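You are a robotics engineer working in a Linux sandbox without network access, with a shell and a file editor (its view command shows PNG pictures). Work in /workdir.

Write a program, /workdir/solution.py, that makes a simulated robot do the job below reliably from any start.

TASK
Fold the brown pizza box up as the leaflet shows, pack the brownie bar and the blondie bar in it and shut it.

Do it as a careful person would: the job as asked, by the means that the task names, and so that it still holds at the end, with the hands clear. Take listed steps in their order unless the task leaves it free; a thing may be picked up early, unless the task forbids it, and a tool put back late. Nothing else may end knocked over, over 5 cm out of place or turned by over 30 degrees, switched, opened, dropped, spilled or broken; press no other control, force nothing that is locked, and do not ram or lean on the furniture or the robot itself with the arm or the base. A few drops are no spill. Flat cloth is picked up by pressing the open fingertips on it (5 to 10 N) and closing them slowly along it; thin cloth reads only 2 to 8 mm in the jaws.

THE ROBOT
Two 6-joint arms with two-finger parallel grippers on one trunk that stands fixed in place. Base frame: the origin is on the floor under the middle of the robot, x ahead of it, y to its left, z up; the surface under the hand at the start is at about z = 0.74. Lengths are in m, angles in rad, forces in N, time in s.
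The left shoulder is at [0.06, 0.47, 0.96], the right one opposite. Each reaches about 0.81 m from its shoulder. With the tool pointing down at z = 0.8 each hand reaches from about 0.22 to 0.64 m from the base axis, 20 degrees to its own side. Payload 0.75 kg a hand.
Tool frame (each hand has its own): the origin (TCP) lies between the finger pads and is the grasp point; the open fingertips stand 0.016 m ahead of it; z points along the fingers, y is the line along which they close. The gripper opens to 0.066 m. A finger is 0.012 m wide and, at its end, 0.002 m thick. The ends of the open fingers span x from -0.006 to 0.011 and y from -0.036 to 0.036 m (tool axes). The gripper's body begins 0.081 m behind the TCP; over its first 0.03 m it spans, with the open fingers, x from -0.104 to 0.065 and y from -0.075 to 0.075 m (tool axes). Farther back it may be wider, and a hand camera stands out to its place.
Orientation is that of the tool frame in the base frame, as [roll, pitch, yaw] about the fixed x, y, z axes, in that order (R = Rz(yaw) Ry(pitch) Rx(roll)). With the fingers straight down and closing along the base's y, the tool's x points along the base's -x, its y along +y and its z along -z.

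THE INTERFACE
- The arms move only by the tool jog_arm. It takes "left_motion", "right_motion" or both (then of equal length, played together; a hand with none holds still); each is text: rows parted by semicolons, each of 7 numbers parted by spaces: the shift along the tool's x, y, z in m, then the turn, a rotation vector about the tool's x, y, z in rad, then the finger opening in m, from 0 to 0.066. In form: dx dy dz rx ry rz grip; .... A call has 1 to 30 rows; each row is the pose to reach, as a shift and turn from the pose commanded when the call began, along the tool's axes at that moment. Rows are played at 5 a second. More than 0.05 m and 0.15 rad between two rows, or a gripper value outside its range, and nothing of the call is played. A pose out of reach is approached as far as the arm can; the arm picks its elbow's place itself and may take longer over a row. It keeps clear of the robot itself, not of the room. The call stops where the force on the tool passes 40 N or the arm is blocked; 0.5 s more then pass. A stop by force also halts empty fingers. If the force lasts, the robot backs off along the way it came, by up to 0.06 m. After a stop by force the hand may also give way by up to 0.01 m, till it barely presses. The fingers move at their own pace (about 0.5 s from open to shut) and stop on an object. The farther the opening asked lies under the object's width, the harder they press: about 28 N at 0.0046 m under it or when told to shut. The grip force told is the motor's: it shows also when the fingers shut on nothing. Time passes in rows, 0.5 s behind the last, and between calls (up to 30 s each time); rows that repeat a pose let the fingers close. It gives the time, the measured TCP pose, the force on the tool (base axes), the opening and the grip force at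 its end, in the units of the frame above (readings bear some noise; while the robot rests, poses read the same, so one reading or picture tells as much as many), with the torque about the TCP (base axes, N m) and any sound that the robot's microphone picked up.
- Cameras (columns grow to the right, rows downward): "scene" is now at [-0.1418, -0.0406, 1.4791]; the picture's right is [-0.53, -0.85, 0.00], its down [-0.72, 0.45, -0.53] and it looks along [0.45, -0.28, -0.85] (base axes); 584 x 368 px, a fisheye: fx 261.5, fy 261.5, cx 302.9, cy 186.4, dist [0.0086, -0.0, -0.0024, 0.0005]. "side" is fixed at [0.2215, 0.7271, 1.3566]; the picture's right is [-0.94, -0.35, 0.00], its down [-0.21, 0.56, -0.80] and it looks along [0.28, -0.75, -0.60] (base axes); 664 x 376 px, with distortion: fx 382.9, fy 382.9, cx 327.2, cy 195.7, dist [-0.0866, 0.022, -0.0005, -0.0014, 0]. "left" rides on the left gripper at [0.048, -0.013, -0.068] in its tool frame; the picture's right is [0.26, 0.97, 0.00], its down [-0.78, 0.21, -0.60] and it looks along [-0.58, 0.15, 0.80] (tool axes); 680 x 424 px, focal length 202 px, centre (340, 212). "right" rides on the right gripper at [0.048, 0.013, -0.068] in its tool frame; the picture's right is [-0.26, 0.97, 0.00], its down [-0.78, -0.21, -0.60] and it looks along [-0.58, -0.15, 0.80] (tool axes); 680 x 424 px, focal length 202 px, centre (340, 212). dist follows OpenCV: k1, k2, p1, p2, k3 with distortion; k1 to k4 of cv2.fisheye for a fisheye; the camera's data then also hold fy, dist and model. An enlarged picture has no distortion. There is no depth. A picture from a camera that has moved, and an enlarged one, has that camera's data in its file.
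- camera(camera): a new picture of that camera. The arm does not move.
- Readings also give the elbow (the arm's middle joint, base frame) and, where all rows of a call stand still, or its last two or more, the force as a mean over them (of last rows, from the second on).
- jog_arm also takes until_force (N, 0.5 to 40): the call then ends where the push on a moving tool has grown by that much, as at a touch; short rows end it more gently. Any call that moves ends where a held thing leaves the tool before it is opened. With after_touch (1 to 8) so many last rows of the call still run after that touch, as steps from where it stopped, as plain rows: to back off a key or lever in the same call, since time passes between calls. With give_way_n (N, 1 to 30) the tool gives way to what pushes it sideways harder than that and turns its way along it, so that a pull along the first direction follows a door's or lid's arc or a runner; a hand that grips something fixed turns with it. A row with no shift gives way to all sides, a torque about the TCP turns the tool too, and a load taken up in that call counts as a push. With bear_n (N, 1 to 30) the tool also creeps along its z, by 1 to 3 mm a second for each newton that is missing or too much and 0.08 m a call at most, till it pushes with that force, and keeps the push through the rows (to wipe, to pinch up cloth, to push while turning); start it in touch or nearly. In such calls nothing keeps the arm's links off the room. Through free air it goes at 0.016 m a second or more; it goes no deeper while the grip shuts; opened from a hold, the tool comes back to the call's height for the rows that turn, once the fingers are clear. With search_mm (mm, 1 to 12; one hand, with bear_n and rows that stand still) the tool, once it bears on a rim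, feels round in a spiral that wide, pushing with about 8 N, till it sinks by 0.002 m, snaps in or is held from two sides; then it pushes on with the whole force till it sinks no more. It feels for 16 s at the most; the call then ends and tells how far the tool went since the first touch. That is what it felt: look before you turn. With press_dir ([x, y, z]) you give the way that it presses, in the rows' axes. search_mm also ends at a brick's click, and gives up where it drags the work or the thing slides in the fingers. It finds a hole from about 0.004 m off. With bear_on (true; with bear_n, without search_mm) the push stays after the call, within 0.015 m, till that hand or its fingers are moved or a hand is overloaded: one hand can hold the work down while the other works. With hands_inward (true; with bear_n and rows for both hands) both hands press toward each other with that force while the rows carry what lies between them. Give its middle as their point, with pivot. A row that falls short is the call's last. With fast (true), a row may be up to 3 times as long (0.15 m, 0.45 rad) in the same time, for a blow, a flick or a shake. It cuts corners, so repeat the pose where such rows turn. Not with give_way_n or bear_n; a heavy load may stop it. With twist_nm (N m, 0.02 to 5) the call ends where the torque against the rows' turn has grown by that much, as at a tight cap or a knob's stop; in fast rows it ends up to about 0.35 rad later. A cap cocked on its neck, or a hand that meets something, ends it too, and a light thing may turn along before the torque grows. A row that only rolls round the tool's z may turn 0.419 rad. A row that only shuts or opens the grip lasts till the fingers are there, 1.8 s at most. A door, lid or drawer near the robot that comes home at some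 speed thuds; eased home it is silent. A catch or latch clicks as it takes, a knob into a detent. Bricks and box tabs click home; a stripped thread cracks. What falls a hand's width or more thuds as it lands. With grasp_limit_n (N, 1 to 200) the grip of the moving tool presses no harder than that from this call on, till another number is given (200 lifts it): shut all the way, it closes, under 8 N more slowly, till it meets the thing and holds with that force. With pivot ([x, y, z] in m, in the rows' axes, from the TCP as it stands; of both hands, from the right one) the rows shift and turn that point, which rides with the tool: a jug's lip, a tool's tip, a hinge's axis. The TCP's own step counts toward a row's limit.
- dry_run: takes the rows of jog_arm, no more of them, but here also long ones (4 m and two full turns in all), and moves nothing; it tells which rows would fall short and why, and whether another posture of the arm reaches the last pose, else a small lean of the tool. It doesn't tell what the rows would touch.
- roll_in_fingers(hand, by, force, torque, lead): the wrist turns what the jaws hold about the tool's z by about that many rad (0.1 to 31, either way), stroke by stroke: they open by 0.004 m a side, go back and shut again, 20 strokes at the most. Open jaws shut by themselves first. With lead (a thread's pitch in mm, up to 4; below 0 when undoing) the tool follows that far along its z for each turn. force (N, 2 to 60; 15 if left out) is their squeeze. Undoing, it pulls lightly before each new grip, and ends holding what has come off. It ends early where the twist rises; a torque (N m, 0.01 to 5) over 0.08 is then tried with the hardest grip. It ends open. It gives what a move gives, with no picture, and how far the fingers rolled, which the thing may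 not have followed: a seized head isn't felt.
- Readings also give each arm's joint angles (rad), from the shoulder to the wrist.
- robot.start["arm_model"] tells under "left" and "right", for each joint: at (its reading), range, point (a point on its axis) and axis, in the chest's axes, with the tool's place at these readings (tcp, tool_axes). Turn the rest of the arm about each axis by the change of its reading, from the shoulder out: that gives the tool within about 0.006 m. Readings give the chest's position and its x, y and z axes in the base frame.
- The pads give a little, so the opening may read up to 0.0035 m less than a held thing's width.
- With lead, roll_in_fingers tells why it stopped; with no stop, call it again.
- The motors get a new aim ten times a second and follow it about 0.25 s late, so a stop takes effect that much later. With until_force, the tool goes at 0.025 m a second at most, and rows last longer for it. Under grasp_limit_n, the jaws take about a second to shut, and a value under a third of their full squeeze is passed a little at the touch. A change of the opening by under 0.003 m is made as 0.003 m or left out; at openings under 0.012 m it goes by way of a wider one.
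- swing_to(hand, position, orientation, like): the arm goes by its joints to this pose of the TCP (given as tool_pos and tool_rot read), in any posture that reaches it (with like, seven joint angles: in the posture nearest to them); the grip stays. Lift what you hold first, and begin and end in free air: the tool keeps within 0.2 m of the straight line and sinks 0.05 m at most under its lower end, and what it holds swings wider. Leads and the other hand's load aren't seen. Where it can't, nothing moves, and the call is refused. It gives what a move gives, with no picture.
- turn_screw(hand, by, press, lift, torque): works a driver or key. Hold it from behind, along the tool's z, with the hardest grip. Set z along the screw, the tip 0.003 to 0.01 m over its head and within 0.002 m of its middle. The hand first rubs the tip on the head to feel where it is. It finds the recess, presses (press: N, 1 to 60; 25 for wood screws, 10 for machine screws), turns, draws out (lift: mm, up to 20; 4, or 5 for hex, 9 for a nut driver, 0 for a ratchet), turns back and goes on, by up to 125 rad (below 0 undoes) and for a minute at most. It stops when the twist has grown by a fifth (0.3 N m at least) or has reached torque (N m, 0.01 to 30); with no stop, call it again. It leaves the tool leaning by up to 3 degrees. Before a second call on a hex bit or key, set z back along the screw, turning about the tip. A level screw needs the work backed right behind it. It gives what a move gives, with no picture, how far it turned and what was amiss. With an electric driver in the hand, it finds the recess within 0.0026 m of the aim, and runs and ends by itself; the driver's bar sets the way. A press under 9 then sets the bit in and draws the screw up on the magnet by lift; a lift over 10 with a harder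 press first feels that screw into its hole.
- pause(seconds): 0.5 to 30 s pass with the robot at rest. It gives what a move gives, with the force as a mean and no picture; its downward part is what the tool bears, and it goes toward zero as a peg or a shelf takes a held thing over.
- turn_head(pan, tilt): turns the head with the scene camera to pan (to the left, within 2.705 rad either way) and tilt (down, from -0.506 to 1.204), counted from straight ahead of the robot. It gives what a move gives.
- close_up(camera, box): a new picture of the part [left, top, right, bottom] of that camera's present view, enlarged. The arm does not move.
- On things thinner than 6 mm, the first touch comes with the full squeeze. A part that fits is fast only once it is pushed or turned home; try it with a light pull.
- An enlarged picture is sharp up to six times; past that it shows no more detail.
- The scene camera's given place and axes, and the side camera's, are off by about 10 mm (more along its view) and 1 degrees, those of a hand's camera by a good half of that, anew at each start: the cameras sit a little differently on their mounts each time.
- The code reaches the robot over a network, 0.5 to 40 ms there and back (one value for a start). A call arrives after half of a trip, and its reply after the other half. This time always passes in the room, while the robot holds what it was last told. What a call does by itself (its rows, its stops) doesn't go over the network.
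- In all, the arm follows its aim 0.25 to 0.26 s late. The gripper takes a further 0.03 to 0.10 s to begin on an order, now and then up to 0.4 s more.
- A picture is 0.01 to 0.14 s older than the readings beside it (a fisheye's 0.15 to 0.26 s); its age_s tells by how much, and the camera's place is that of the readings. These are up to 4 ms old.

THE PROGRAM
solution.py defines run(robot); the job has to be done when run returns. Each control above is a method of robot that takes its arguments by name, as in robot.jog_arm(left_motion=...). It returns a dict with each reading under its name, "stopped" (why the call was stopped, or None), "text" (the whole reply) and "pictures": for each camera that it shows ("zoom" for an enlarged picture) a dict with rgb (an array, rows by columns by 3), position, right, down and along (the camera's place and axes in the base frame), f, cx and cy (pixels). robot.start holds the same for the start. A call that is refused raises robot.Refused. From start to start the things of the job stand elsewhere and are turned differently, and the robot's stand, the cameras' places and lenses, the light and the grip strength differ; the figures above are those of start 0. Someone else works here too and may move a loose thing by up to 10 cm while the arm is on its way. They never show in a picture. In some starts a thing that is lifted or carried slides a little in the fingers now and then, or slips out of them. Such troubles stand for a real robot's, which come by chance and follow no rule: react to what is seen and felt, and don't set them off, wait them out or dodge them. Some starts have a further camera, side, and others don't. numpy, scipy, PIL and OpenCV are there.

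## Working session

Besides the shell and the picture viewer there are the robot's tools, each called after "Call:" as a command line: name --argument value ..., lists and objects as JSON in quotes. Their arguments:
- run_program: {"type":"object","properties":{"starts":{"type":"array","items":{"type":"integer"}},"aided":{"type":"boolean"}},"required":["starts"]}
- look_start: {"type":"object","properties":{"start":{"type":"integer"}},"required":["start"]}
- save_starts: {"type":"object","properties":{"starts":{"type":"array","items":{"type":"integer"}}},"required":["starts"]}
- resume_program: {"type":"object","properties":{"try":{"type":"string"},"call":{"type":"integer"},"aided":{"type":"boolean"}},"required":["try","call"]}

Start 0 reads:
clock: 0.0
left_tool_pos: [0.3517, 0.0231, 0.985]
left_tool_rot: [3.121, -0.016, 3.135]
left_force: [0.0, 0.1, 0.3]
left_torque: [-0.02, 0.0, -0.02]
left_grip_width: 0.066
left_grip_force: 0.0
left_joint angles: [0.993, 0.714, 0.0, 0.733, 0.002, 1.721, 0.986]
left_elbow: [0.192, 0.268, 1.1477]
right_tool_pos: [0.3033, -0.3553, 1.075]
right_tool_rot: [-3.135, -0.016, -3.14]
right_force: [0.0, 0.4, -0.2]
right_torque: [-0.01, 0.04, 0.01]
right_grip_width: 0.066
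right_grip_force: 0.1
right_joint angles: [0.44, -0.286, 0.0, 1.822, 0.0, 1.621, 0.438]
right_elbow: [0.0352, -0.482, 1.2651]
chest position: [-0.0, 0.0, 0.96]
chest axes: [[1.0, 0.0, 0.0], [0.0, 1.0, 0.0], [0.0, 0.0, 1.0]]
head pan, tilt: [-0.559, 1.012]
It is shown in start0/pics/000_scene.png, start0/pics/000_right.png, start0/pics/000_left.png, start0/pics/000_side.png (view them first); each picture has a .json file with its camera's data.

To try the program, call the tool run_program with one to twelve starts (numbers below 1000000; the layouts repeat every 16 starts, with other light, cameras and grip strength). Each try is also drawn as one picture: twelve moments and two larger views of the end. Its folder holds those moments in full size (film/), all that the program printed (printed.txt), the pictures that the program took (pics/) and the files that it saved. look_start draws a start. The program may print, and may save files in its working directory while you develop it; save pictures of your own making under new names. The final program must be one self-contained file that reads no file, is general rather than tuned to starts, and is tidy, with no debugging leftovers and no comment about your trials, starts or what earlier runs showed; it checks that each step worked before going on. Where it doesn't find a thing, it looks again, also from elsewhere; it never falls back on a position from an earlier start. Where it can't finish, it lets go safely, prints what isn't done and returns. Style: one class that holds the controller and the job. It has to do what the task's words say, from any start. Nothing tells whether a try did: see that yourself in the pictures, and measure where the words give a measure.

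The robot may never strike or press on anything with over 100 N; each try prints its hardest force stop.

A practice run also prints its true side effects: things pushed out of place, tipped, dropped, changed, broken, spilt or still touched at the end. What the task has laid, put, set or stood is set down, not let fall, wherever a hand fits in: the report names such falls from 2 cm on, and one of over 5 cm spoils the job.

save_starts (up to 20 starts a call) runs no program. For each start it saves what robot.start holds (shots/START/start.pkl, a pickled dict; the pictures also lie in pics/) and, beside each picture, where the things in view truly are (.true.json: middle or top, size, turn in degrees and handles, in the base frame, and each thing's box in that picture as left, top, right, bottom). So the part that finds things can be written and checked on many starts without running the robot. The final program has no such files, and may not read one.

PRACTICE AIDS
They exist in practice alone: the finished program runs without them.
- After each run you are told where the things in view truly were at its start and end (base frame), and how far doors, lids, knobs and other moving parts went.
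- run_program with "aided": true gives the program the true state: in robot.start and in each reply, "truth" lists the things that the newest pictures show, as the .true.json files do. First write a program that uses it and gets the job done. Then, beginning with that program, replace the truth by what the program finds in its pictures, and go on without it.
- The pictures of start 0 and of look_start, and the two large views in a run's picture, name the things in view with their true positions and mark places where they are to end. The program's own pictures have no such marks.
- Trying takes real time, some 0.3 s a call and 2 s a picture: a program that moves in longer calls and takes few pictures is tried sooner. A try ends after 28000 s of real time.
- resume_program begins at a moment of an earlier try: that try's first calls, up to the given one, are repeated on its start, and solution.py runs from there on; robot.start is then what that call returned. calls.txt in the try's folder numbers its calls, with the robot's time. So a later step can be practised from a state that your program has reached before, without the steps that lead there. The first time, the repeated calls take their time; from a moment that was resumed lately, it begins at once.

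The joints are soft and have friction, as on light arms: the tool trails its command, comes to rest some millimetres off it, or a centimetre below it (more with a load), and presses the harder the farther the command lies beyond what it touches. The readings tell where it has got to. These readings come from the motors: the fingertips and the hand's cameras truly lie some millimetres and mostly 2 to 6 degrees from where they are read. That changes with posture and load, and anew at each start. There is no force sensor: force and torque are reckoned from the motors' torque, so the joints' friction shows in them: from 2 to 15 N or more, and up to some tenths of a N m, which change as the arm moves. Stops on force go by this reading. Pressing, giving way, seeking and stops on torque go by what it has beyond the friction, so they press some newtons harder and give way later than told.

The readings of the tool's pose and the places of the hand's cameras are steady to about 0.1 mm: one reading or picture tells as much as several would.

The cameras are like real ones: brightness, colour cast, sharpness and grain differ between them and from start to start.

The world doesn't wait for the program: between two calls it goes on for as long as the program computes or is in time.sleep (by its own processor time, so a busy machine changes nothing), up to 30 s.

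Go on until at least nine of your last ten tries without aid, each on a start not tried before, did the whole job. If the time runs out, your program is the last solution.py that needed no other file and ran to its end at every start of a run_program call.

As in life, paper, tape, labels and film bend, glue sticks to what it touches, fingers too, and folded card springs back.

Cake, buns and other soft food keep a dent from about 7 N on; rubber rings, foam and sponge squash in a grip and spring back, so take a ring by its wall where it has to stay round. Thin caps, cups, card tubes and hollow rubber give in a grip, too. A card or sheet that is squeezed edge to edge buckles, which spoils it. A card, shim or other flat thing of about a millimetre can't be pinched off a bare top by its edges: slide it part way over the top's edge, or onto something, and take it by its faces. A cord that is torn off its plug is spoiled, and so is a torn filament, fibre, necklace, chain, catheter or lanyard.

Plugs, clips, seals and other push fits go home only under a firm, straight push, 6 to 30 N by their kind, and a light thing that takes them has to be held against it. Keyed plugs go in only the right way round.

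```bash
cd /workdir; ls -laR . | head -50; nproc; free -g; python3 -c "import sys; print(sys.version)"; pip list 2>/dev/null | head -50
```

```text
.:
total 16
drwxr-xr-x  4 agent agent 4096 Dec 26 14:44 .
drwxr-xr-x 22 root  root  4096 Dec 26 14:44 ..
drwxr-xr-x  2 agent agent 4096 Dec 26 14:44 pics
drwxr-xr-x  3 agent agent 4096 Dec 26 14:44 start0

./pics:
total 8
drwxr-xr-x 2 agent agent 4096 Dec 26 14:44 .
drwxr-xr-x 4 agent agent 4096 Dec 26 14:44 ..

./start0:
total 12
drwxr-xr-x 3 agent agent 4096 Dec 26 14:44 .
drwxr-xr-x 4 agent agent 4096 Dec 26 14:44 ..
drwxr-xr-x 2 agent agent 4096 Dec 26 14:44 pics

./start0/pics:
total 1536
drwxr-xr-x 2 agent agent   4096 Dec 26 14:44 .
drwxr-xr-x 3 agent agent   4096 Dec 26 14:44 ..
-rw-r--r-- 1 agent agent    198 Jan  1  1970 000_left.json
-rw-r--r-- 1 agent agent 379151 Jan  1  1970 000_left.png
-rw-r--r-- 1 agent agent    200 Jan  1  1970 000_right.json
-rw-r--r-- 1 agent agent 416021 Jan  1  1970 000_right.png
-rw-r--r-- 1 agent agent    274 Jan  1  1970 000_scene.json
-rw-r--r-- 1 agent agent 370308 Jan  1  1970 000_scene.png
-rw-r--r-- 1 agent agent    276 Jan  1  1970 000_side.json
-rw-r--r-- 1 agent agent 374626 Jan  1  1970 000_side.png
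2
               total        used        free      shared  buff/cache   available
Mem:               3           0           3           0           0           3
Swap:              0           0           0
3.13.15 (main, Aug  5 2026, 12:25:43) [GCC 15.3.0]
```

View /workdir/start0/pics/000_scene.png

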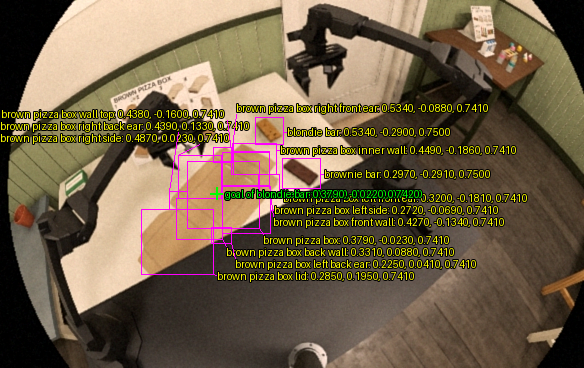

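View /workdir/start0/pics/000_right.png

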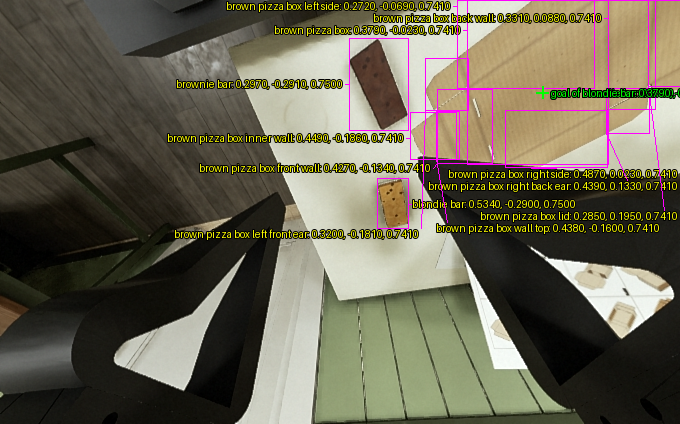

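View /workdir/start0/pics/000_left.png

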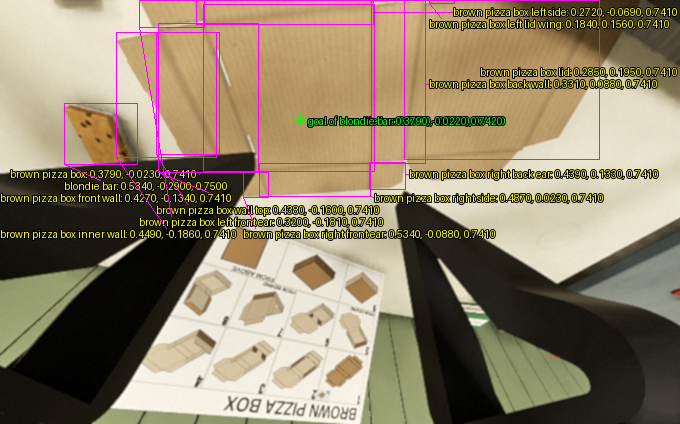

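View /workdir/start0/pics/000_side.png

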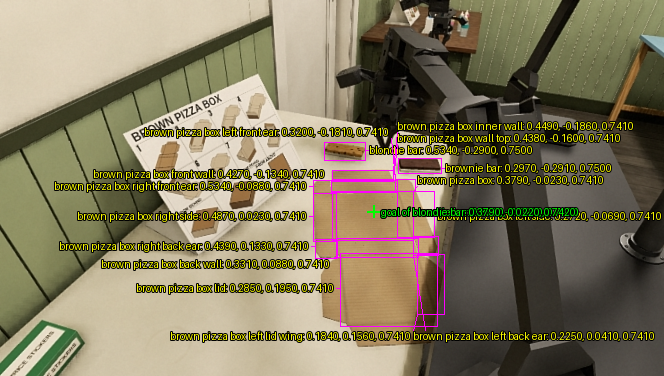

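Call:
save_starts --starts '[0,1,2,3,4,5,6,7,8,9,10,11,12,13,14,15]'

```text
shots/0: start.pkl, pics/000_scene.true.json, pics/000_right.true.json, pics/000_left.true.json, pics/000_side.true.json
shots/1: start.pkl, pics/000_scene.true.json, pics/000_right.true.json, pics/000_left.true.json, pics/000_side.true.json
shots/2: start.pkl, pics/000_scene.true.json, pics/000_right.true.json, pics/000_left.true.json, pics/000_side.true.json
shots/3: start.pkl, pics/000_scene.true.json, pics/000_right.true.json, pics/000_left.true.json, pics/000_side.true.json
shots/4: start.pkl, pics/000_scene.true.json, pics/000_right.true.json, pics/000_left.true.json, pics/000_side.true.json
shots/5: start.pkl, pics/000_scene.true.json, pics/000_right.true.json, pics/000_left.true.json, pics/000_side.true.json
shots/6: start.pkl, pics/000_scene.true.json, pics/000_right.true.json, pics/000_left.true.json, pics/000_side.true.json
shots/7: start.pkl, pics/000_scene.true.json, pics/000_right.true.json, pics/000_left.true.json, pics/000_side.true.json
shots/8: start.pkl, pics/000_scene.true.json, pics/000_right.true.json, pics/000_left.true.json, pics/000_side.true.json
shots/9: start.pkl, pics/000_scene.true.json, pics/000_right.true.json, pics/000_left.true.json, pics/000_side.true.json
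shots/10: start.pkl, pics/000_scene.true.json, pics/000_right.true.json, pics/000_left.true.json, pics/000_side.true.json
shots/11: start.pkl, pics/000_scene.true.json, pics/000_right.true.json, pics/000_left.true.json, pics/000_side.true.json
shots/12: start.pkl, pics/000_scene.true.json, pics/000_right.true.json, pics/000_left.true.json, pics/000_side.true.json
shots/13: start.pkl, pics/000_scene.true.json, pics/000_right.true.json, pics/000_left.true.json, pics/000_side.true.json
shots/14: start.pkl, pics/000_scene.true.json, pics/000_right.true.json, pics/000_left.true.json, pics/000_side.true.json
shots/15: start.pkl, pics/000_scene.true.json, pics/000_right.true.json, pics/000_left.true.json, pics/000_side.true.json
```

```bash
cd /workdir; cat start0/pics/*.json; python3 -c "import numpy, scipy, cv2, PIL; print(numpy.__version__, scipy.__version__, cv2.__version__, PIL.__version__)"; python3 -c "import matplotlib"; python3 -c "import mujoco"
```

```text
{"position": [0.3053, 0.0093, 1.0531], "right": [-0.2501, 0.9679, 0.0259], "down": [0.7858, 0.1872, 0.5894], "along": [0.5656, 0.1678, -0.8074], "f": 202.2, "cx": 340.0, "cy": 212.0, "age_s": 0.028}{"position": [0.2569, -0.3426, 1.1442], "right": [0.2543, 0.967, -0.0097], "down": [0.7852, -0.2007, 0.5858], "along": [0.5646, -0.1565, -0.8103], "f": 202.2, "cx": 340.0, "cy": 212.0, "age_s": 0.024}{"position": [-0.1418, -0.0406, 1.4791], "right": [-0.5292, -0.8485, 0.0], "down": [-0.7199, 0.4491, -0.5292], "along": [0.449, -0.2801, -0.8485], "f": 261.5, "cx": 302.9, "cy": 186.4, "fy": 261.5, "dist": [0.0086, -0.0, -0.0024, 0.0005], "model": "fisheye", "age_s": 0.207}{"position": [0.2215, 0.7271, 1.3566], "right": [-0.936, -0.3519, 0.0], "down": [-0.2107, 0.5604, -0.801], "along": [0.2819, -0.7497, -0.5987], "f": 382.9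, "cx": 327.2, "cy": 195.7, "fy": 382.9, "dist": [-0.0866, 0.022, -0.0005, -0.0014, 0], "model": "radial", "age_s": 0.045}2.3.5 1.16.1 4.12.0 12.3.0Traceback (most recent call last):
  File "<string>", line 1, in <module>
    import matplotlib
ModuleNotFoundError: No module named 'matplotlib'
```

```bash
cd /workdir; ls shots/0 shots/0/pics; cat shots/0/pics/000_scene.true.json; python3 -c "
import pickle
d=pickle.load(open('shots/0/start.pkl','rb'))
for k,v in d.items():
    if k!='pictures': print(k, repr(v))
for k,v in d['pictures'].items():
    print(k,{a:(b if a!='rgb' else b.shape) for a,b in v.items()})
"; python3 -c "import mujoco; print(mujoco.__version__)"
```

```text
shots/0:
pics
start.pkl

shots/0/pics:
000_left.json
000_left.png
000_left.true.json
000_right.json
000_right.png
000_right.true.json
000_scene.json
000_scene.png
000_scene.true.json
000_side.json
000_side.png
000_side.true.json
{"time_s": 0.0, "things": [{"name": "brown pizza box", "centre": [0.379, -0.023, 0.741], "size": [0.182, 0.189, 0.002], "yaw": 23.0, "tilt": 0, "foot_top_z": [0.74, 0.742], "box": [187, 161, 259, 228]}, {"name": "brownie bar", "centre": [0.297, -0.291, 0.75], "size": [0.121, 0.051, 0.02], "yaw": 17.0, "tilt": 0, "foot_top_z": [0.74, 0.76], "box": [282, 158, 320, 188]}, {"name": "brown pizza box inside", "top": [0.379, -0.022, 0.742], "size": [0.156, 0.156], "yaw": 23.0}, {"name": "blondie bar", "centre": [0.534, -0.29, 0.75], "size": [0.121, 0.051, 0.02], "yaw": 3.0, "tilt": 0, "foot_top_z": [0.74, 0.76], "box": [255, 117, 283, 144]}, {"name": "brown pizza box back wall", "centre": [0.331, 0.088, 0.741], "moves": "turns", "axis": [0.92, 0.4, 0.0], "pivot": [0.342, 0.064, 0.741], "now": -0.0, "shut_open": [90.0, 0.0], "box": [176, 198, 222, 239]}, {"name": "brown pizza box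 left side", "centre": [0.272, -0.069, 0.741], "moves": "turns", "axis": [-0.4, 0.92, 0.0], "pivot": [0.296, -0.059, 0.741], "now": 0.0, "shut_open": [90.0, 0.0], "box": [222, 186, 270, 233]}, {"name": "brown pizza box left back ear", "centre": [0.225, 0.041, 0.741], "handles": [[0.226, 0.065, 0.741]], "moves": "turns", "axis": [0.92, 0.4, 0.0], "pivot": [0.235, 0.015, 0.741], "now": 0.0, "shut_open": [90.0, 0.0], "box": [211, 227, 231, 243]}, {"name": "brown pizza box right side", "centre": [0.487, 0.023, 0.741], "moves": "turns", "axis": [0.4, -0.92, 0.0], "pivot": [0.463, 0.013, 0.741], "now": 0.0, "shut_open": [90.0, 0.0], "box": [178, 155, 221, 198]}, {"name": "brown pizza box right back ear", "centre": [0.439, 0.133, 0.741], "handles": [[0.427, 0.151, 0.741]], "moves": "turns", "axis": [0.92, 0.4, 0.0], "pivot": [0.451, 0.108, 0.741], "now": 0.0, "shut_open": [90.0, 0.0], "box": [169, 191, 187, 209]}, {"name": "brown pizza box front wall", "centre": [0.427, -0.134, 0.741], "moves": "turns", "axis": [-0.92, -0.4, 0.0], "pivot": [0.417, -0.11, 0.741], "now": -0.0, "shut_open": [90.0, 0.0], "box": [222, 152, 269, 185]}, {"name": "brown pizza box lid", "centre": [0.285, 0.195, 0.741], "moves": "turns", "axis": [0.92, 0.4, 0.0], "pivot": [0.321, 0.112, 0.741], "now": 0.0, "shut_open": [90.0, 0.0], "box": [141, 209, 213, 274]}, {"name": "brown pizza box wall top", "centre": [0.438, -0.16, 0.741], "moves": "turns", "axis": [-0.92, -0.4, 0.0], "pivot": [0.437, -0.158, 0.741], "now": -0.0, "shut_open": [90.0, 0.0], "box": [231, 151, 269, 174]}, {"name": "brown pizza box left front ear", "centre": [0.32, -0.181, 0.741], "handles": [[0.339, -0.197, 0.741]], "moves": "turns", "axis": [-0.92, -0.4, 0.0], "pivot": [0.308, -0.154, 0.741], "now": -0.0, "shut_open": [90.0, 0.0], "box":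 [258, 174, 279, 193]}, {"name": "brown pizza box right front ear", "centre": [0.534, -0.088, 0.741], "handles": [[0.54, -0.111, 0.741]], "moves": "turns", "axis": [-0.92, -0.4, 0.0], "pivot": [0.524, -0.061, 0.741], "now": -0.0, "shut_open": [90.0, 0.0], "box": [213, 147, 232, 162]}, {"name": "brown pizza box left lid wing", "centre": [0.184, 0.156, 0.741], "handles": [[0.164, 0.161, 0.741]], "moves": "turns", "axis": [-0.4, 0.92, 0.0], "pivot": [0.205, 0.161, 0.741], "now": 0.0, "shut_open": [90.0, 0.0]}, {"name": "brown pizza box inner wall", "centre": [0.449, -0.186, 0.741], "handles": [[0.456, -0.202, 0.741]], "moves": "turns", "axis": [-0.92, -0.4, 0.0], "pivot": [0.439, -0.162, 0.741], "now": -0.0, "shut_open": [90.0, 0.0], "box": [233, 143, 276, 174]}]}stopped None
text 'clock: 0.0\nleft_tool_pos: [0.3517, 0.0231, 0.985]\nleft_tool_rot: [3.121, -0.016, 3.135]\nleft_force: [0.0, 0.1, 0.3]\nleft_torque: [-0.02, 0.0, -0.02]\nleft_grip_width: 0.066\nleft_grip_force: 0.0\nleft_joint angles: [0.993, 0.714, 0.0, 0.733, 0.002, 1.721, 0.986]\nleft_elbow: [0.192, 0.268, 1.1477]\nright_tool_pos: [0.3033, -0.3553, 1.075]\nright_tool_rot: [-3.135, -0.016, -3.14]\nright_force: [0.0, 0.4, -0.2]\nright_torque: [-0.01, 0.04, 0.01]\nright_grip_width: 0.066\nright_grip_force: 0.1\nright_joint angles: [0.44, -0.286, 0.0, 1.822, 0.0, 1.621, 0.438]\nright_elbow: [0.0352, -0.482, 1.2651]\nchest position: [-0.0, 0.0, 0.96]\nchest axes: [[1.0, 0.0, 0.0], [0.0, 1.0, 0.0], [0.0, 0.0, 1.0]]\nhead pan, tilt: [-0.559, 1.012]'
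clock 0.0
left_tool_pos [0.3517, 0.0231, 0.985]
left_tool_rot [3.121, -0.016, 3.135]
left_force [0.0, 0.1, 0.3]
left_torque [-0.02, 0.0, -0.02]
left_grip_width 0.066
left_grip_force 0.0
left_joint angles [0.993, 0.714, 0.0, 0.733, 0.002, 1.721, 0.986]
left_elbow [0.192, 0.268, 1.1477]
right_tool_pos [0.3033, -0.3553, 1.075]
right_tool_rot [-3.135, -0.016, -3.14]
right_force [0.0, 0.4, -0.2]
right_torque [-0.01, 0.04, 0.01]
right_grip_width 0.066
right_grip_force 0.1
right_joint angles [0.44, -0.286, 0.0, 1.822, 0.0, 1.621, 0.438]
right_elbow [0.0352, -0.482, 1.2651]
chest position [-0.0, 0.0, 0.96]
chest axes [[1.0, 0.0, 0.0], [0.0, 1.0, 0.0], [0.0, 0.0, 1.0]]
head pan, tilt [-0.559, 1.012]
arm_model {'left': {'at': [0.99257, 0.71332, 0.0, 0.73391, 0.00122, 1.72124, 0.98559], 'range': [[-3.05433, 3.05433], [-1.81514, 1.22173], [0.0, 0.0], [0.03491, 3.10669], [-3.05433, 3.05433], [-1.8326, 2.19911], [-3.05433, 3.05433]], 'point': [[0.06, 0.47, -0.0481], [0.06, 0.47, 0.0], [0.06, 0.47, 0.0], [0.1919, 0.2679, 0.1879], [0.3004, 0.1017, 0.2126], [0.3546, 0.0186, 0.2249], [0.353, 0.0209, 0.1202]], 'axis': [[0.0, 0.0, -1.0], [0.8374, 0.5466, 0.0], [0.0, 0.0, 0.0], [0.8374, 0.5466, 0.0], [-0.5424, 0.831, -0.1234], [0.8375, 0.5465, -0.0013], [0.0157, -0.0217, 0.9996]], 'slides': [False, False, False, False, False, False, False], 'tcp': [0.3516, 0.023, 0.0252], 'tool_axes': [[-0.9999, 0.0061, 0.015], [0.0065, 0.9997, 0.0216], [-0.0149, 0.0217, -0.9997]]}, 'right': {'at': [0.44052, -0.28641, 0.0, 1.82282, 0.00052, 1.62228, 0.4386], 'range': [[-3.05433, 3.05433], [-1.81514, 1.22173], [0.0, 0.0], [0.03491, 3.10669], [-3.05433, 3.05433], [-1.8326, 2.19911], [-3.05433, 3.05433]], 'point': [[0.06, -0.47, -0.048], [0.06, -0.47, 0.0], [0.06, -0.47, 0.0], [0.035, -0.4818, 0.3046], [0.2158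, -0.3965, 0.3115], [0.3062, -0.3539, 0.3149], [0.3046, -0.3547, 0.2102]], 'axis': [[0.0, 0.0, 1.0], [-0.4264, 0.9045, 0.0], [0.0, 0.0, 0.0], [-0.4264, 0.9045, 0.0], [0.904, 0.4261, 0.0343], [-0.4264, 0.9045, 0.0005], [-0.0158, -0.0069, -0.9999]], 'slides': [False, False, False, False, False, False, False], 'tcp': [0.3032, -0.3553, 0.1152], 'tool_axes': [[-0.9999, -0.0011, 0.015], [-0.0012, 1.0, -0.0069], [-0.015, -0.0069, -0.9999]]}}
scene {'position': array([-0.1418, -0.0406,  1.4791]), 'right': array([-0.5292, -0.8485,  0.    ]), 'down': array([-0.7199,  0.4491, -0.5292]), 'along': array([ 0.449 , -0.2801, -0.8485]), 'f': 261.5, 'cx': 302.9, 'cy': 186.4, 'fy': 261.5, 'dist': array([ 0.0086, -0.    , -0.0024,  0.0005]), 'model': 'fisheye', 'age_s': 0.207, 'rgb': (368, 584, 3)}
right {'position': array([ 0.2569, -0.3426,  1.1442]), 'right': array([ 0.2543,  0.967 , -0.0097]), 'down': array([ 0.7852, -0.2007,  0.5858]), 'along': array([ 0.5646, -0.1565, -0.8103]), 'f': 202.2, 'cx': 340.0, 'cy': 212.0, 'age_s': 0.024, 'rgb': (424, 680, 3)}
left {'position': array([0.3053, 0.0093, 1.0531]), 'right': array([-0.2501,  0.9679,  0.0259]), 'down': array([0.7858, 0.1872, 0.5894]), 'along': array([ 0.5656,  0.1678, -0.8074]), 'f': 202.2, 'cx': 340.0, 'cy': 212.0, 'age_s': 0.028, 'rgb': (424, 680, 3)}
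side {'position': array([0.2215, 0.7271, 1.3566]), 'right': array([-0.936 , -0.3519,  0.    ]), 'down': array([-0.2107,  0.5604, -0.801 ]), 'along': array([ 0.2819, -0.7497, -0.5987]), 'f': 382.9, 'cx': 327.2, 'cy': 195.7, 'fy': 382.9, 'dist': array([-0.0866,  0.022 , -0.0005, -0.0014,  0.    ]), 'model': 'radial', 'age_s': 0.045, 'rgb': (376, 664, 3)}
3.10.0
```

```bash
cd /workdir; mkdir -p tmp; cat > mont.py <<'E'
import pickle, numpy as np, cv2, sys
def load(s): return pickle.load(open(f'shots/{s}/start.pkl','rb'))
if __name__=='__main__':
    for cam in ['scene','left','right']:
      for part in range(2):
        ims=[]
        for s in range(8*part,8*part+8):
            im=load(s)['pictures'][cam]['rgb'][:,:,::-1].copy()
            im=cv2.resize(im,(640,400))
            cv2.putText(im,str(s),(10,30),0,1,(0,0,255),2)
            ims.append(im)
        ims.append(ims[0]*0)
        M=np.vstack([np.hstack(ims[i*3:i*3+3]) for i in range(3)])
        cv2.imwrite(f'tmp/m_{cam}{part}.png',M)
    for s in range(16):
        d=load(s)
        print(s,list(d['pictures']),d['left_tool_pos'],d['right_tool_pos'],d['head pan, tilt'],d['chest position'],d['pictures']['scene']['position'],d['pictures']['scene']['f'], d['pictures']['left']['f'], d['pictures']['left']['rgb'].shape)
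E
python3 mont.py
python3 - <<'E'
import json,glob
for s in range(16):
    T={}
    for f in glob.glob(f'/workdir/shots/{s}/pics/*.true.json'):
        for t in json.load(open(f))['things']: T[t['name']]=t
    print(s,[(n,t.get('centre',t.get('top')),t.get('size'),t.get('yaw')) for n,t in T.items() if 'moves' not in t])
    print('    lid',T['brown pizza box lid']['centre'], T['brown pizza box lid']['axis'])
E
```

```text
0 ['scene', 'right', 'left', 'side'] [0.3517, 0.0231, 0.985] [0.3033, -0.3553, 1.075] [-0.559, 1.012] [-0.0, 0.0, 0.96] [-0.1418 -0.0406  1.4791] 261.5 202.2 (424, 680, 3)
1 ['scene', 'right', 'left', 'side'] [0.3526, 0.0038, 1.001] [0.3659, -0.4059, 1.054] [0.272, 0.689] [0.0001, -0.0, 0.96] [-0.1136  0.0261  1.5073] 261.5 202.2 (424, 680, 3)
2 ['scene', 'right', 'left', 'side'] [0.2832, -0.0452, 0.94] [0.2874, -0.401, 1.0131] [-0.513, 0.908] [0.0001, 0.0, 0.9601] [-0.1334 -0.0416  1.4876] 261.5 202.2 (424, 680, 3)
3 ['scene', 'right', 'left', 'side'] [0.358, 0.2146, 0.9893] [0.3797, -0.1712, 0.964] [-0.41, 0.951] [0.0, -0.0001, 0.96] [-0.1324 -0.0324  1.484 ] 261.5 202.2 (424, 680, 3)
4 ['scene', 'right', 'left', 'side'] [0.2863, -0.0286, 0.9403] [0.2974, -0.3326, 0.9764] [-0.525, 1.201] [0.0004, -0.0001, 0.9601] [-0.1539 -0.0307  1.4661] 261.5 202.2 (424, 680, 3)
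5 ['scene', 'right', 'left', 'side'] [0.3524, 0.0089, 0.9785] [0.3659, -0.4049, 0.9786] [-0.332, 0.627] [-0.0001, 0.0002, 0.96] [-0.1127 -0.0325  1.5136] 261.5 202.2 (424, 680, 3)
6 ['scene', 'right', 'left', 'side'] [0.3517, -0.0064, 0.9696] [0.3898, -0.2953, 1.0225] [-0.456, 1.201] [0.0001, -0.0001, 0.96] [-0.1519 -0.027   1.4662] 261.5 202.2 (424, 680, 3)
7 ['scene', 'right', 'left', 'side'] [0.3512, 0.0281, 0.9826] [0.4394, -0.3296, 0.976] [-0.513, 1.201] [-0.0, 0.0001, 0.96] [-0.1535 -0.0301  1.4661] 261.5 202.2 (424, 680, 3)
8 ['scene', 'right', 'left', 'side'] [0.2869, 0.03, 1.0383] [0.4602, -0.3485, 1.0036] [-0.168, 0.895] [0.0001, -0.0001, 0.96] [-0.1229 -0.0142  1.4886] 261.5 202.2 (424, 680, 3)
9 ['scene', 'right', 'left', 'side'] [0.3552, 0.2859, 0.9852] [0.3411, -0.0854, 0.9812] [0.651, 1.028] [-0.0, -0.0001, 0.9601] [-0.1468  0.0459  1.4779] 261.5 202.2 (424, 680, 3)
10 ['scene', 'right', 'left', 'side'] [0.3522, 0.0092, 0.9744] [0.3699, -0.4166, 1.0423] [-0.696, 1.201] [-0.0, 0.0, 0.96] [-0.1599 -0.0394  1.4661] 261.5 202.2 (424, 680, 3)
11 ['scene', 'right', 'left', 'side'] [0.287, -0.011, 0.9411] [0.3188, -0.3493, 0.9928] [-0.141, 1.201] [0.0001, 0.0001, 0.96] [-0.1462 -0.0087  1.4661] 261.5 202.2 (424, 680, 3)
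12 ['scene', 'right', 'left', 'side'] [0.2881, 0.0189, 1.0468] [0.4517, -0.3969, 1.0244] [0.002, 0.937] [0.0, 0.0001, 0.96] [-1.247e-01  2.000e-04  1.485e+00] 261.5 202.2 (424, 680, 3)
13 ['scene', 'right', 'left', 'side'] [0.2881, 0.0003, 0.9413] [0.3791, -0.3314, 1.0625] [-0.129, 0.525] [-0.0, -0.0, 0.9602] [-0.1044 -0.0134  1.524 ] 261.5 202.2 (424, 680, 3)
14 ['scene', 'right', 'left', 'side'] [0.3798, 0.2792, 0.9735] [0.3497, -0.0367, 0.9922] [0.122, 1.15] [0.0002, 0.0, 0.96] [-0.1418  0.008   1.4693] 261.5 202.2 (424, 680, 3)
15 ['scene', 'right', 'left', 'side'] [0.2886, 0.0164, 1.0592] [0.4188, -0.328, 1.0642] [-0.321, 0.819] [-0.0001, 0.0001, 0.96] [-0.1215 -0.0285  1.4954] 261.5 202.2 (424, 680, 3)
0 [('brown pizza box', [0.379, -0.023, 0.741], [0.182, 0.189, 0.002], 23.0), ('brownie bar', [0.297, -0.291, 0.75], [0.121, 0.051, 0.02], 17.0), ('brown pizza box inside', [0.379, -0.022, 0.742], [0.156, 0.156], 23.0), ('blondie bar', [0.534, -0.29, 0.75], [0.121, 0.051, 0.02], 3.0)]
    lid [0.285, 0.195, 0.741] [0.92, 0.4, 0.0]
1 [('brown pizza box', [0.434, 0.038, 0.741], [0.182, 0.189, 0.002], 12.0), ('brownie bar', [0.328, -0.312, 0.75], [0.121, 0.051, 0.02], 1.0), ('brown pizza box inside', [0.434, 0.039, 0.742], [0.156, 0.156], 12.0), ('blondie bar', [0.521, -0.363, 0.75], [0.121, 0.051, 0.02], 18.0)]
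    lid [0.384, 0.271, 0.741] [0.98, 0.21, 0.0]
2 [('brown pizza box', [0.359, -0.051, 0.741], [0.182, 0.189, 0.002], 2.0), ('brownie bar', [0.309, -0.322, 0.75], [0.121, 0.051, 0.02], 11.0), ('brown pizza box inside', [0.359, -0.05, 0.742], [0.156, 0.156], 2.0), ('blondie bar', [0.451, -0.327, 0.75], [0.121, 0.051, 0.02], 1.0)]
    lid [0.349, 0.187, 0.741] [1.0, 0.04, 0.0]
3 [('brown pizza box', [0.314, 0.155, 0.741], [0.182, 0.189, 0.002], 40.0), ('brownie bar', [0.482, -0.091, 0.75], [0.121, 0.051, 0.02], 43.0), ('brown pizza box inside', [0.313, 0.156, 0.742], [0.156, 0.156], 40.0), ('blondie bar', [0.623, -0.092, 0.75], [0.121, 0.051, 0.02], 31.0)]
    lid [0.161, 0.337, 0.741] [0.77, 0.64, 0.0]
4 [('brown pizza box', [0.343, -0.025, 0.741], [0.182, 0.189, 0.002], -17.0), ('brownie bar', [0.293, -0.313, 0.75], [0.121, 0.051, 0.02], 20.0), ('brown pizza box inside', [0.343, -0.024, 0.742], [0.156, 0.156], -17.0), ('blondie bar', [0.483, -0.318, 0.75], [0.121, 0.051, 0.02], -19.0)]
    lid [0.412, 0.203, 0.741] [0.96, -0.29, 0.0]
5 [('brown pizza box', [0.396, -0.021, 0.741], [0.182, 0.189, 0.002], -16.0), ('brownie bar', [0.284, -0.301, 0.75], [0.121, 0.051, 0.02], 9.0), ('brown pizza box inside', [0.397, -0.02, 0.742], [0.156, 0.156], -16.0), ('blondie bar', [0.453, -0.312, 0.75], [0.121, 0.051, 0.02], 29.0)]
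    lid [0.461, 0.208, 0.741] [0.96, -0.27, 0.0]
6 [('brown pizza box', [0.323, 0.017, 0.741], [0.182, 0.189, 0.002], -20.0), ('brownie bar', [0.306, -0.319, 0.75], [0.121, 0.051, 0.02], 12.0), ('brown pizza box inside', [0.324, 0.019, 0.742], [0.156, 0.156], -20.0), ('blondie bar', [0.463, -0.345, 0.75], [0.121, 0.051, 0.02], 21.0)]
    lid [0.406, 0.24, 0.741] [0.94, -0.35, 0.0]
7 [('brown pizza box', [0.388, 0.051, 0.741], [0.182, 0.189, 0.002], 32.0), ('brownie bar', [0.291, -0.314, 0.75], [0.121, 0.051, 0.02], 18.0), ('brown pizza box inside', [0.388, 0.052, 0.742], [0.156, 0.156], 32.0), ('blondie bar', [0.513, -0.29, 0.75], [0.121, 0.051, 0.02], 16.0)]
    lid [0.261, 0.252, 0.741] [0.84, 0.54, 0.0]
8 [('brown pizza box', [0.431, 0.024, 0.741], [0.182, 0.189, 0.002], 6.0), ('brownie bar', [0.35, -0.322, 0.75], [0.121, 0.051, 0.02], 3.0), ('brown pizza box inside', [0.431, 0.025, 0.742], [0.156, 0.156], 6.0), ('blondie bar', [0.568, -0.339, 0.75], [0.121, 0.051, 0.02], 27.0)]
    lid [0.408, 0.26, 0.741] [1.0, 0.1, 0.0]
9 [('brown pizza box', [0.344, 0.151, 0.741], [0.182, 0.189, 0.002], 25.0), ('brownie bar', [0.497, -0.1, 0.75], [0.121, 0.051, 0.02], 44.0), ('brown pizza box inside', [0.343, 0.152, 0.742], [0.156, 0.156], 25.0), ('blondie bar', [0.635, 0.196, 0.75], [0.121, 0.051, 0.02], 5.0)]
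    lid [0.243, 0.366, 0.741] [0.9, 0.43, 0.0]
10 [('brown pizza box', [0.317, -0.01, 0.741], [0.182, 0.189, 0.002], 7.0), ('brownie bar', [0.31, -0.298, 0.75], [0.121, 0.051, 0.02], 15.0), ('brown pizza box inside', [0.317, -0.009, 0.742], [0.156, 0.156], 7.0), ('blondie bar', [0.525, -0.291, 0.75], [0.121, 0.051, 0.02], -6.0)]
    lid [0.289, 0.226, 0.741] [0.99, 0.12, 0.0]
11 [('brown pizza box', [0.37, 0.022, 0.741], [0.182, 0.189, 0.002], -6.0), ('brownie bar', [0.351, -0.347, 0.75], [0.121, 0.051, 0.02], -5.0), ('brown pizza box inside', [0.37, 0.023, 0.742], [0.156, 0.156], -6.0), ('blondie bar', [0.547, -0.322, 0.75], [0.121, 0.051, 0.02], 31.0)]
    lid [0.395, 0.258, 0.741] [0.99, -0.11, 0.0]
12 [('brown pizza box', [0.38, 0.007, 0.741], [0.182, 0.189, 0.002], 20.0), ('brownie bar', [0.341, -0.297, 0.75], [0.121, 0.051, 0.02], 18.0), ('brown pizza box inside', [0.379, 0.008, 0.742], [0.156, 0.156], 20.0), ('blondie bar', [0.564, -0.325, 0.75], [0.121, 0.051, 0.02], -41.0)]
    lid [0.3, 0.23, 0.741] [0.94, 0.34, 0.0]
13 [('brown pizza box', [0.4, 0.031, 0.741], [0.182, 0.189, 0.002], -12.0), ('brownie bar', [0.351, -0.344, 0.75], [0.121, 0.051, 0.02], -17.0), ('brown pizza box inside', [0.401, 0.032, 0.742], [0.156, 0.156], -12.0), ('blondie bar', [0.551, -0.327, 0.75], [0.121, 0.051, 0.02], -21.0)]
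    lid [0.451, 0.263, 0.741] [0.98, -0.21, 0.0]
14 [('brown pizza box', [0.31, 0.174, 0.741], [0.182, 0.189, 0.002], 39.0), ('brownie bar', [0.471, -0.06, 0.75], [0.121, 0.051, 0.02], 56.0), ('brown pizza box inside', [0.31, 0.175, 0.742], [0.156, 0.156], 39.0), ('blondie bar', [0.6, 0.16, 0.75], [0.121, 0.051, 0.02], 66.0), ('leaflet', [0.569, 0.463, 0.873], [0.42, 0.193, 0.265], -43.0)]
    lid [0.16, 0.358, 0.741] [0.77, 0.63, 0.0]
15 [('brown pizza box', [0.461, 0.014, 0.741], [0.182, 0.189, 0.002], 12.0), ('brownie bar', [0.366, -0.29, 0.75], [0.121, 0.051, 0.02], 5.0), ('brown pizza box inside', [0.46, 0.015, 0.742], [0.156, 0.156], 12.0), ('blondie bar', [0.652, -0.264, 0.75], [0.121, 0.051, 0.02], 9.0)]
    lid [0.41, 0.246, 0.741] [0.98, 0.21, 0.0]
```

View /workdir/tmp/m_scene0.png

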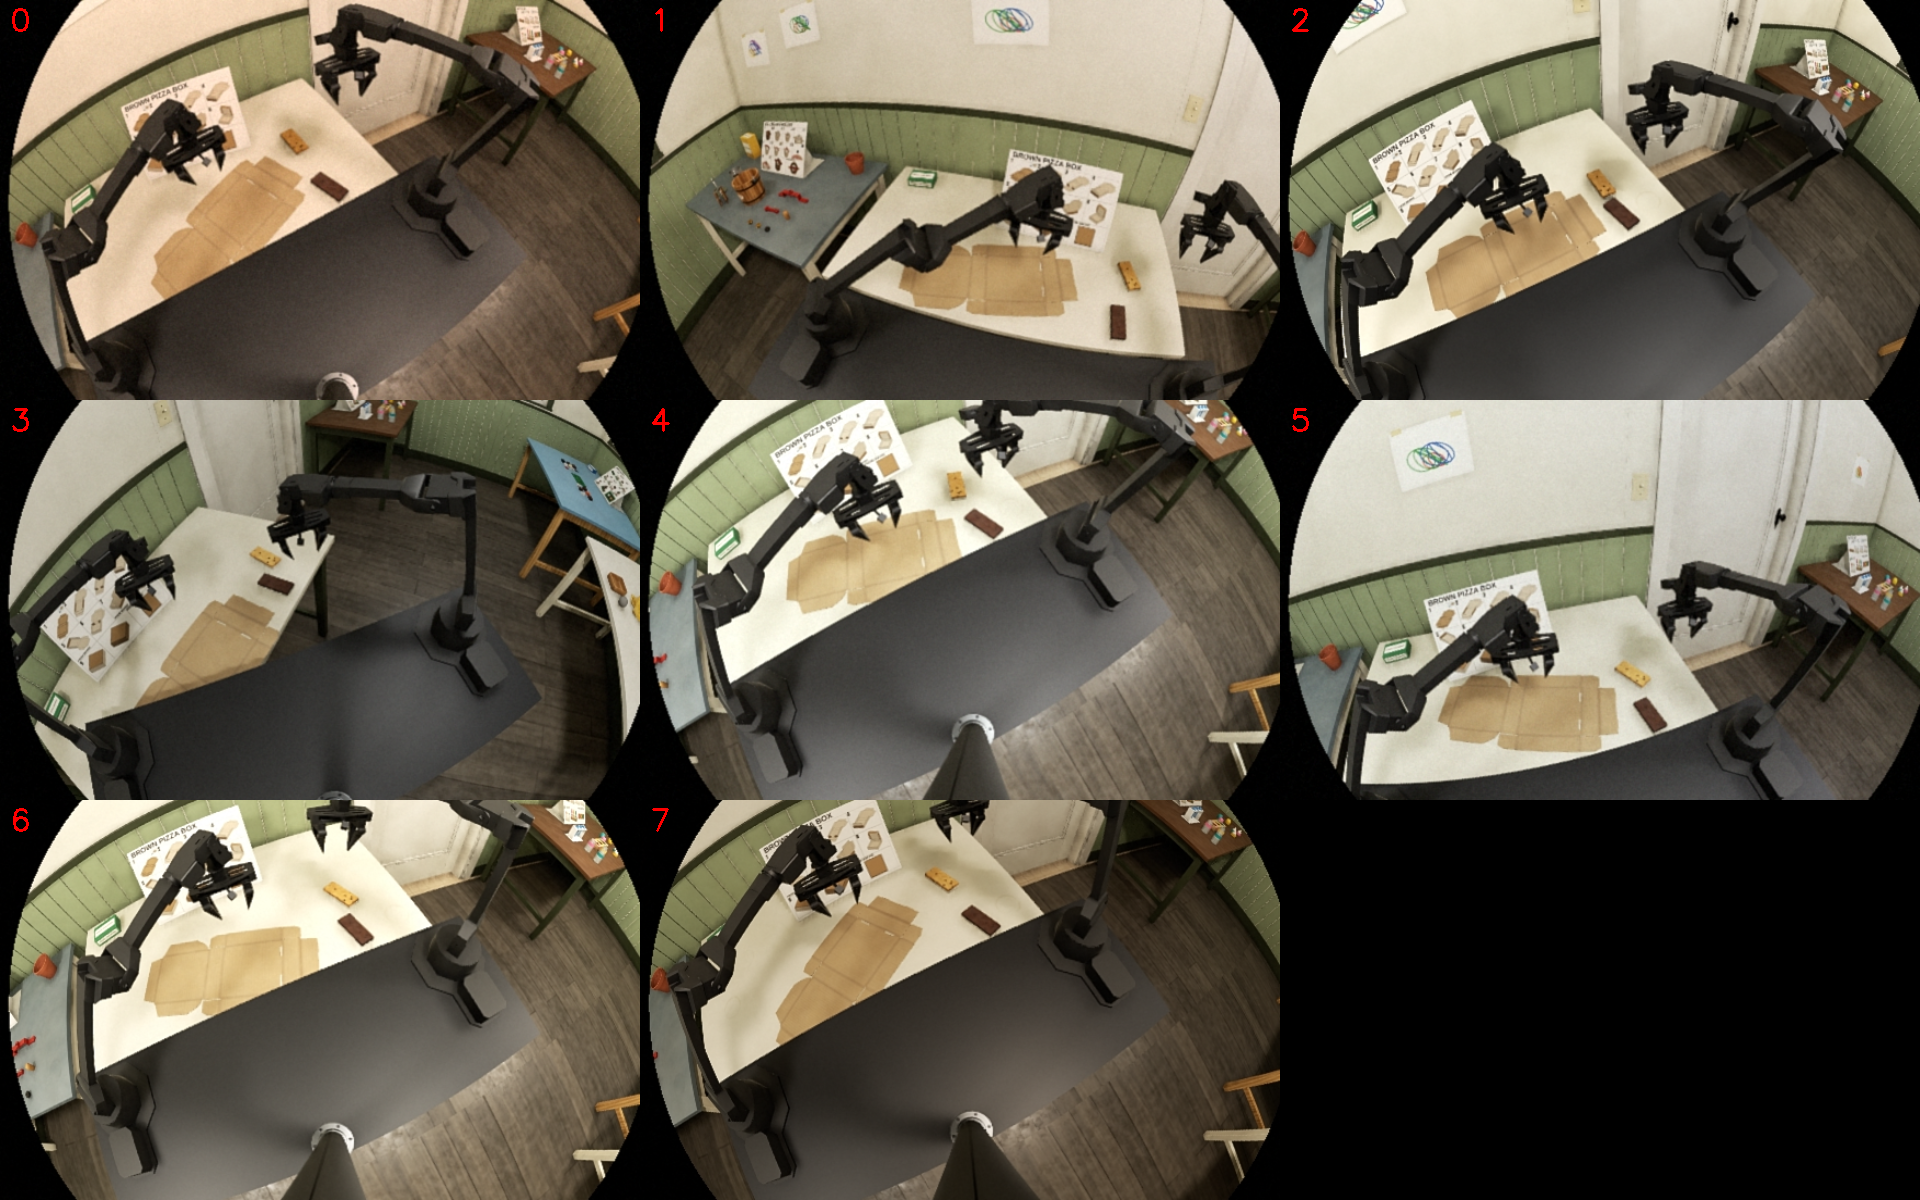

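View /workdir/tmp/m_scene1.png

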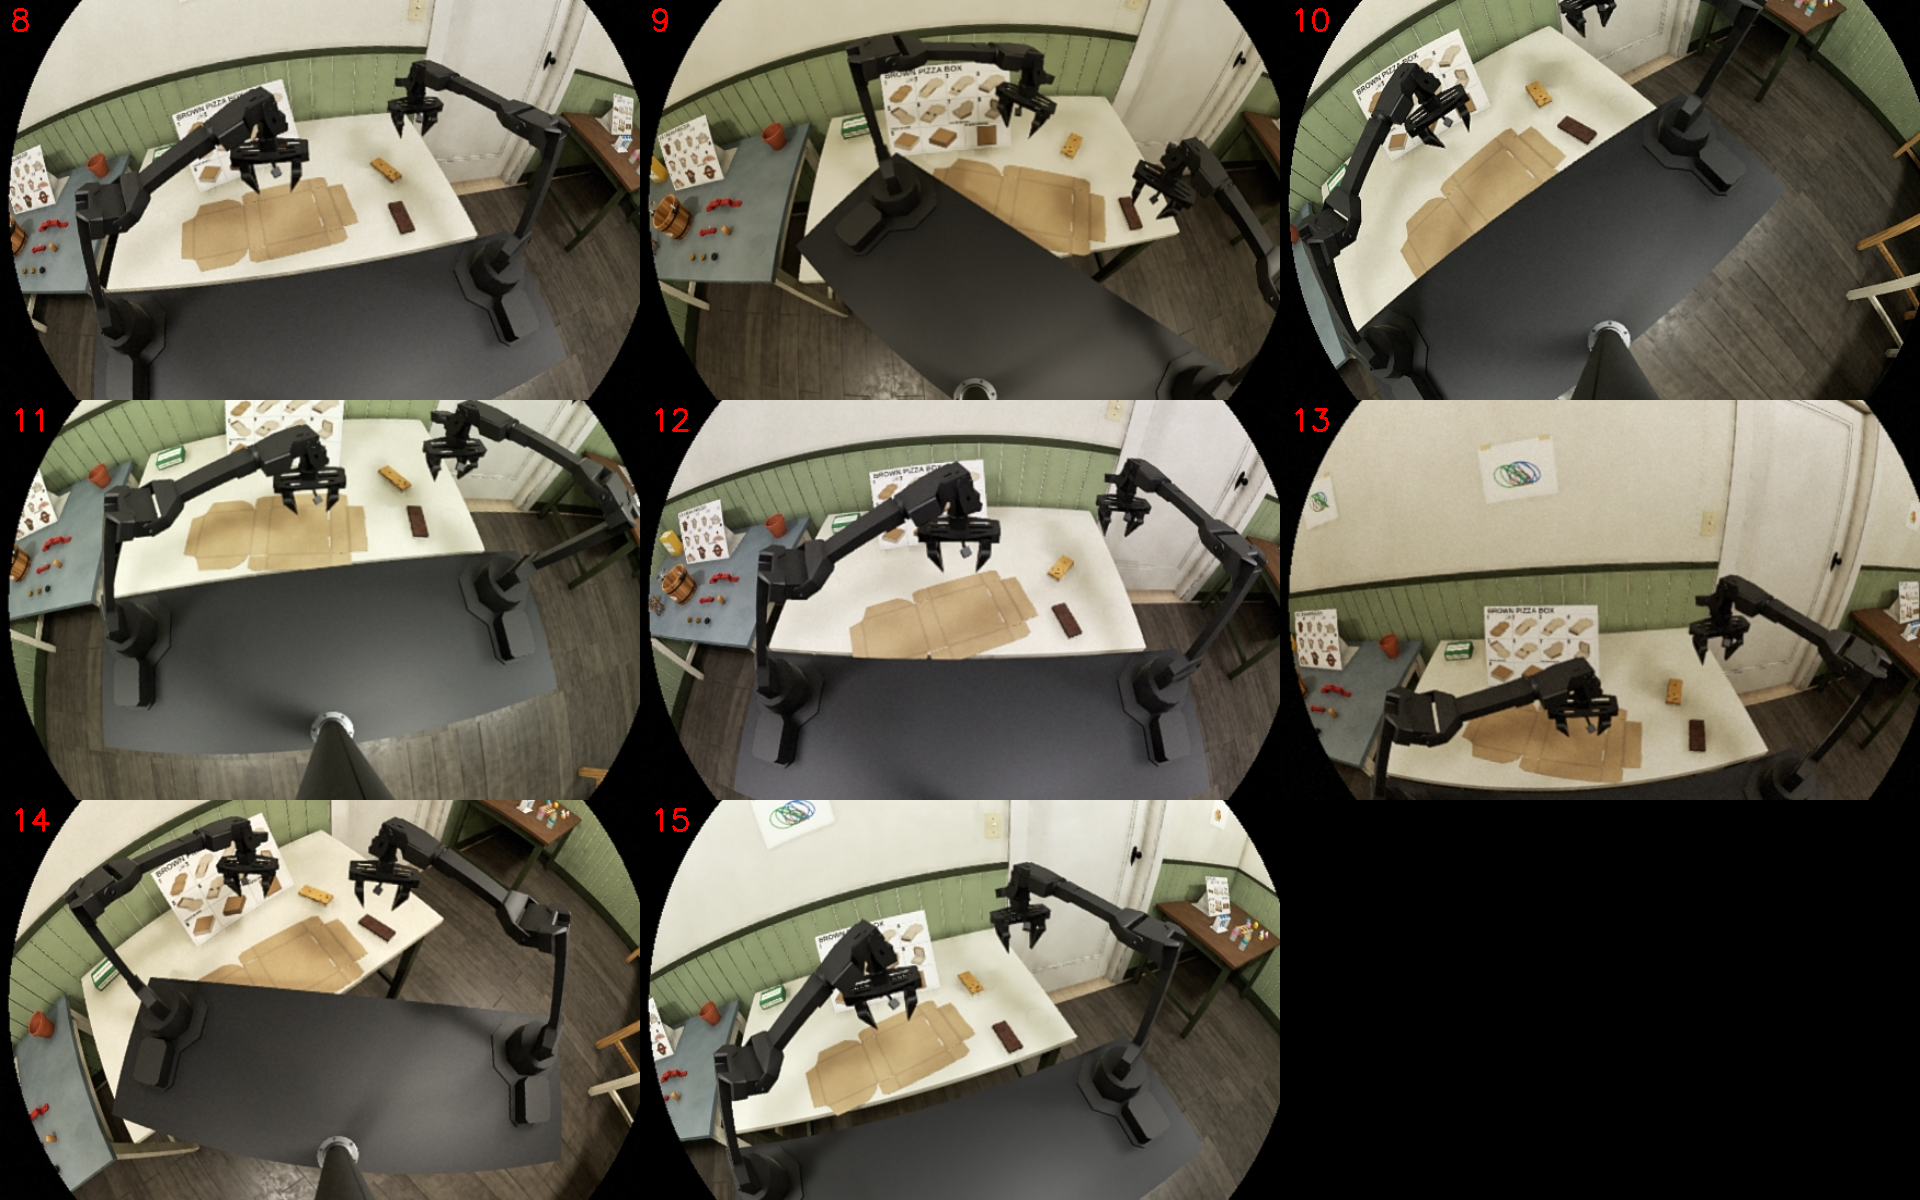

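```bash
cd /workdir; cat > solution.py <<'E'
import numpy as np
def run(robot):
    r=robot.close_up(camera='side',box=[115,65,315,265])
    print(r['text'])
    r=robot.close_up(camera='side',box=[290,160,470,360])
    r=robot.close_up(camera='left',box=[100,220,400,424])
    r=robot.close_up(camera='left',box=[240,290,390,400])
    r=robot.close_up(camera='left',box=[130,290,280,400])
    r=robot.close_up(camera='left',box=[180,220,390,330])
    print({k:(v if k!='rgb' else v.shape) for k,v in r['pictures']['zoom'].items()})
    print([k for k in dir(robot) if not k.startswith('_')])
    print(robot.start.get('truth'))
E
```

```text
(no output)
```

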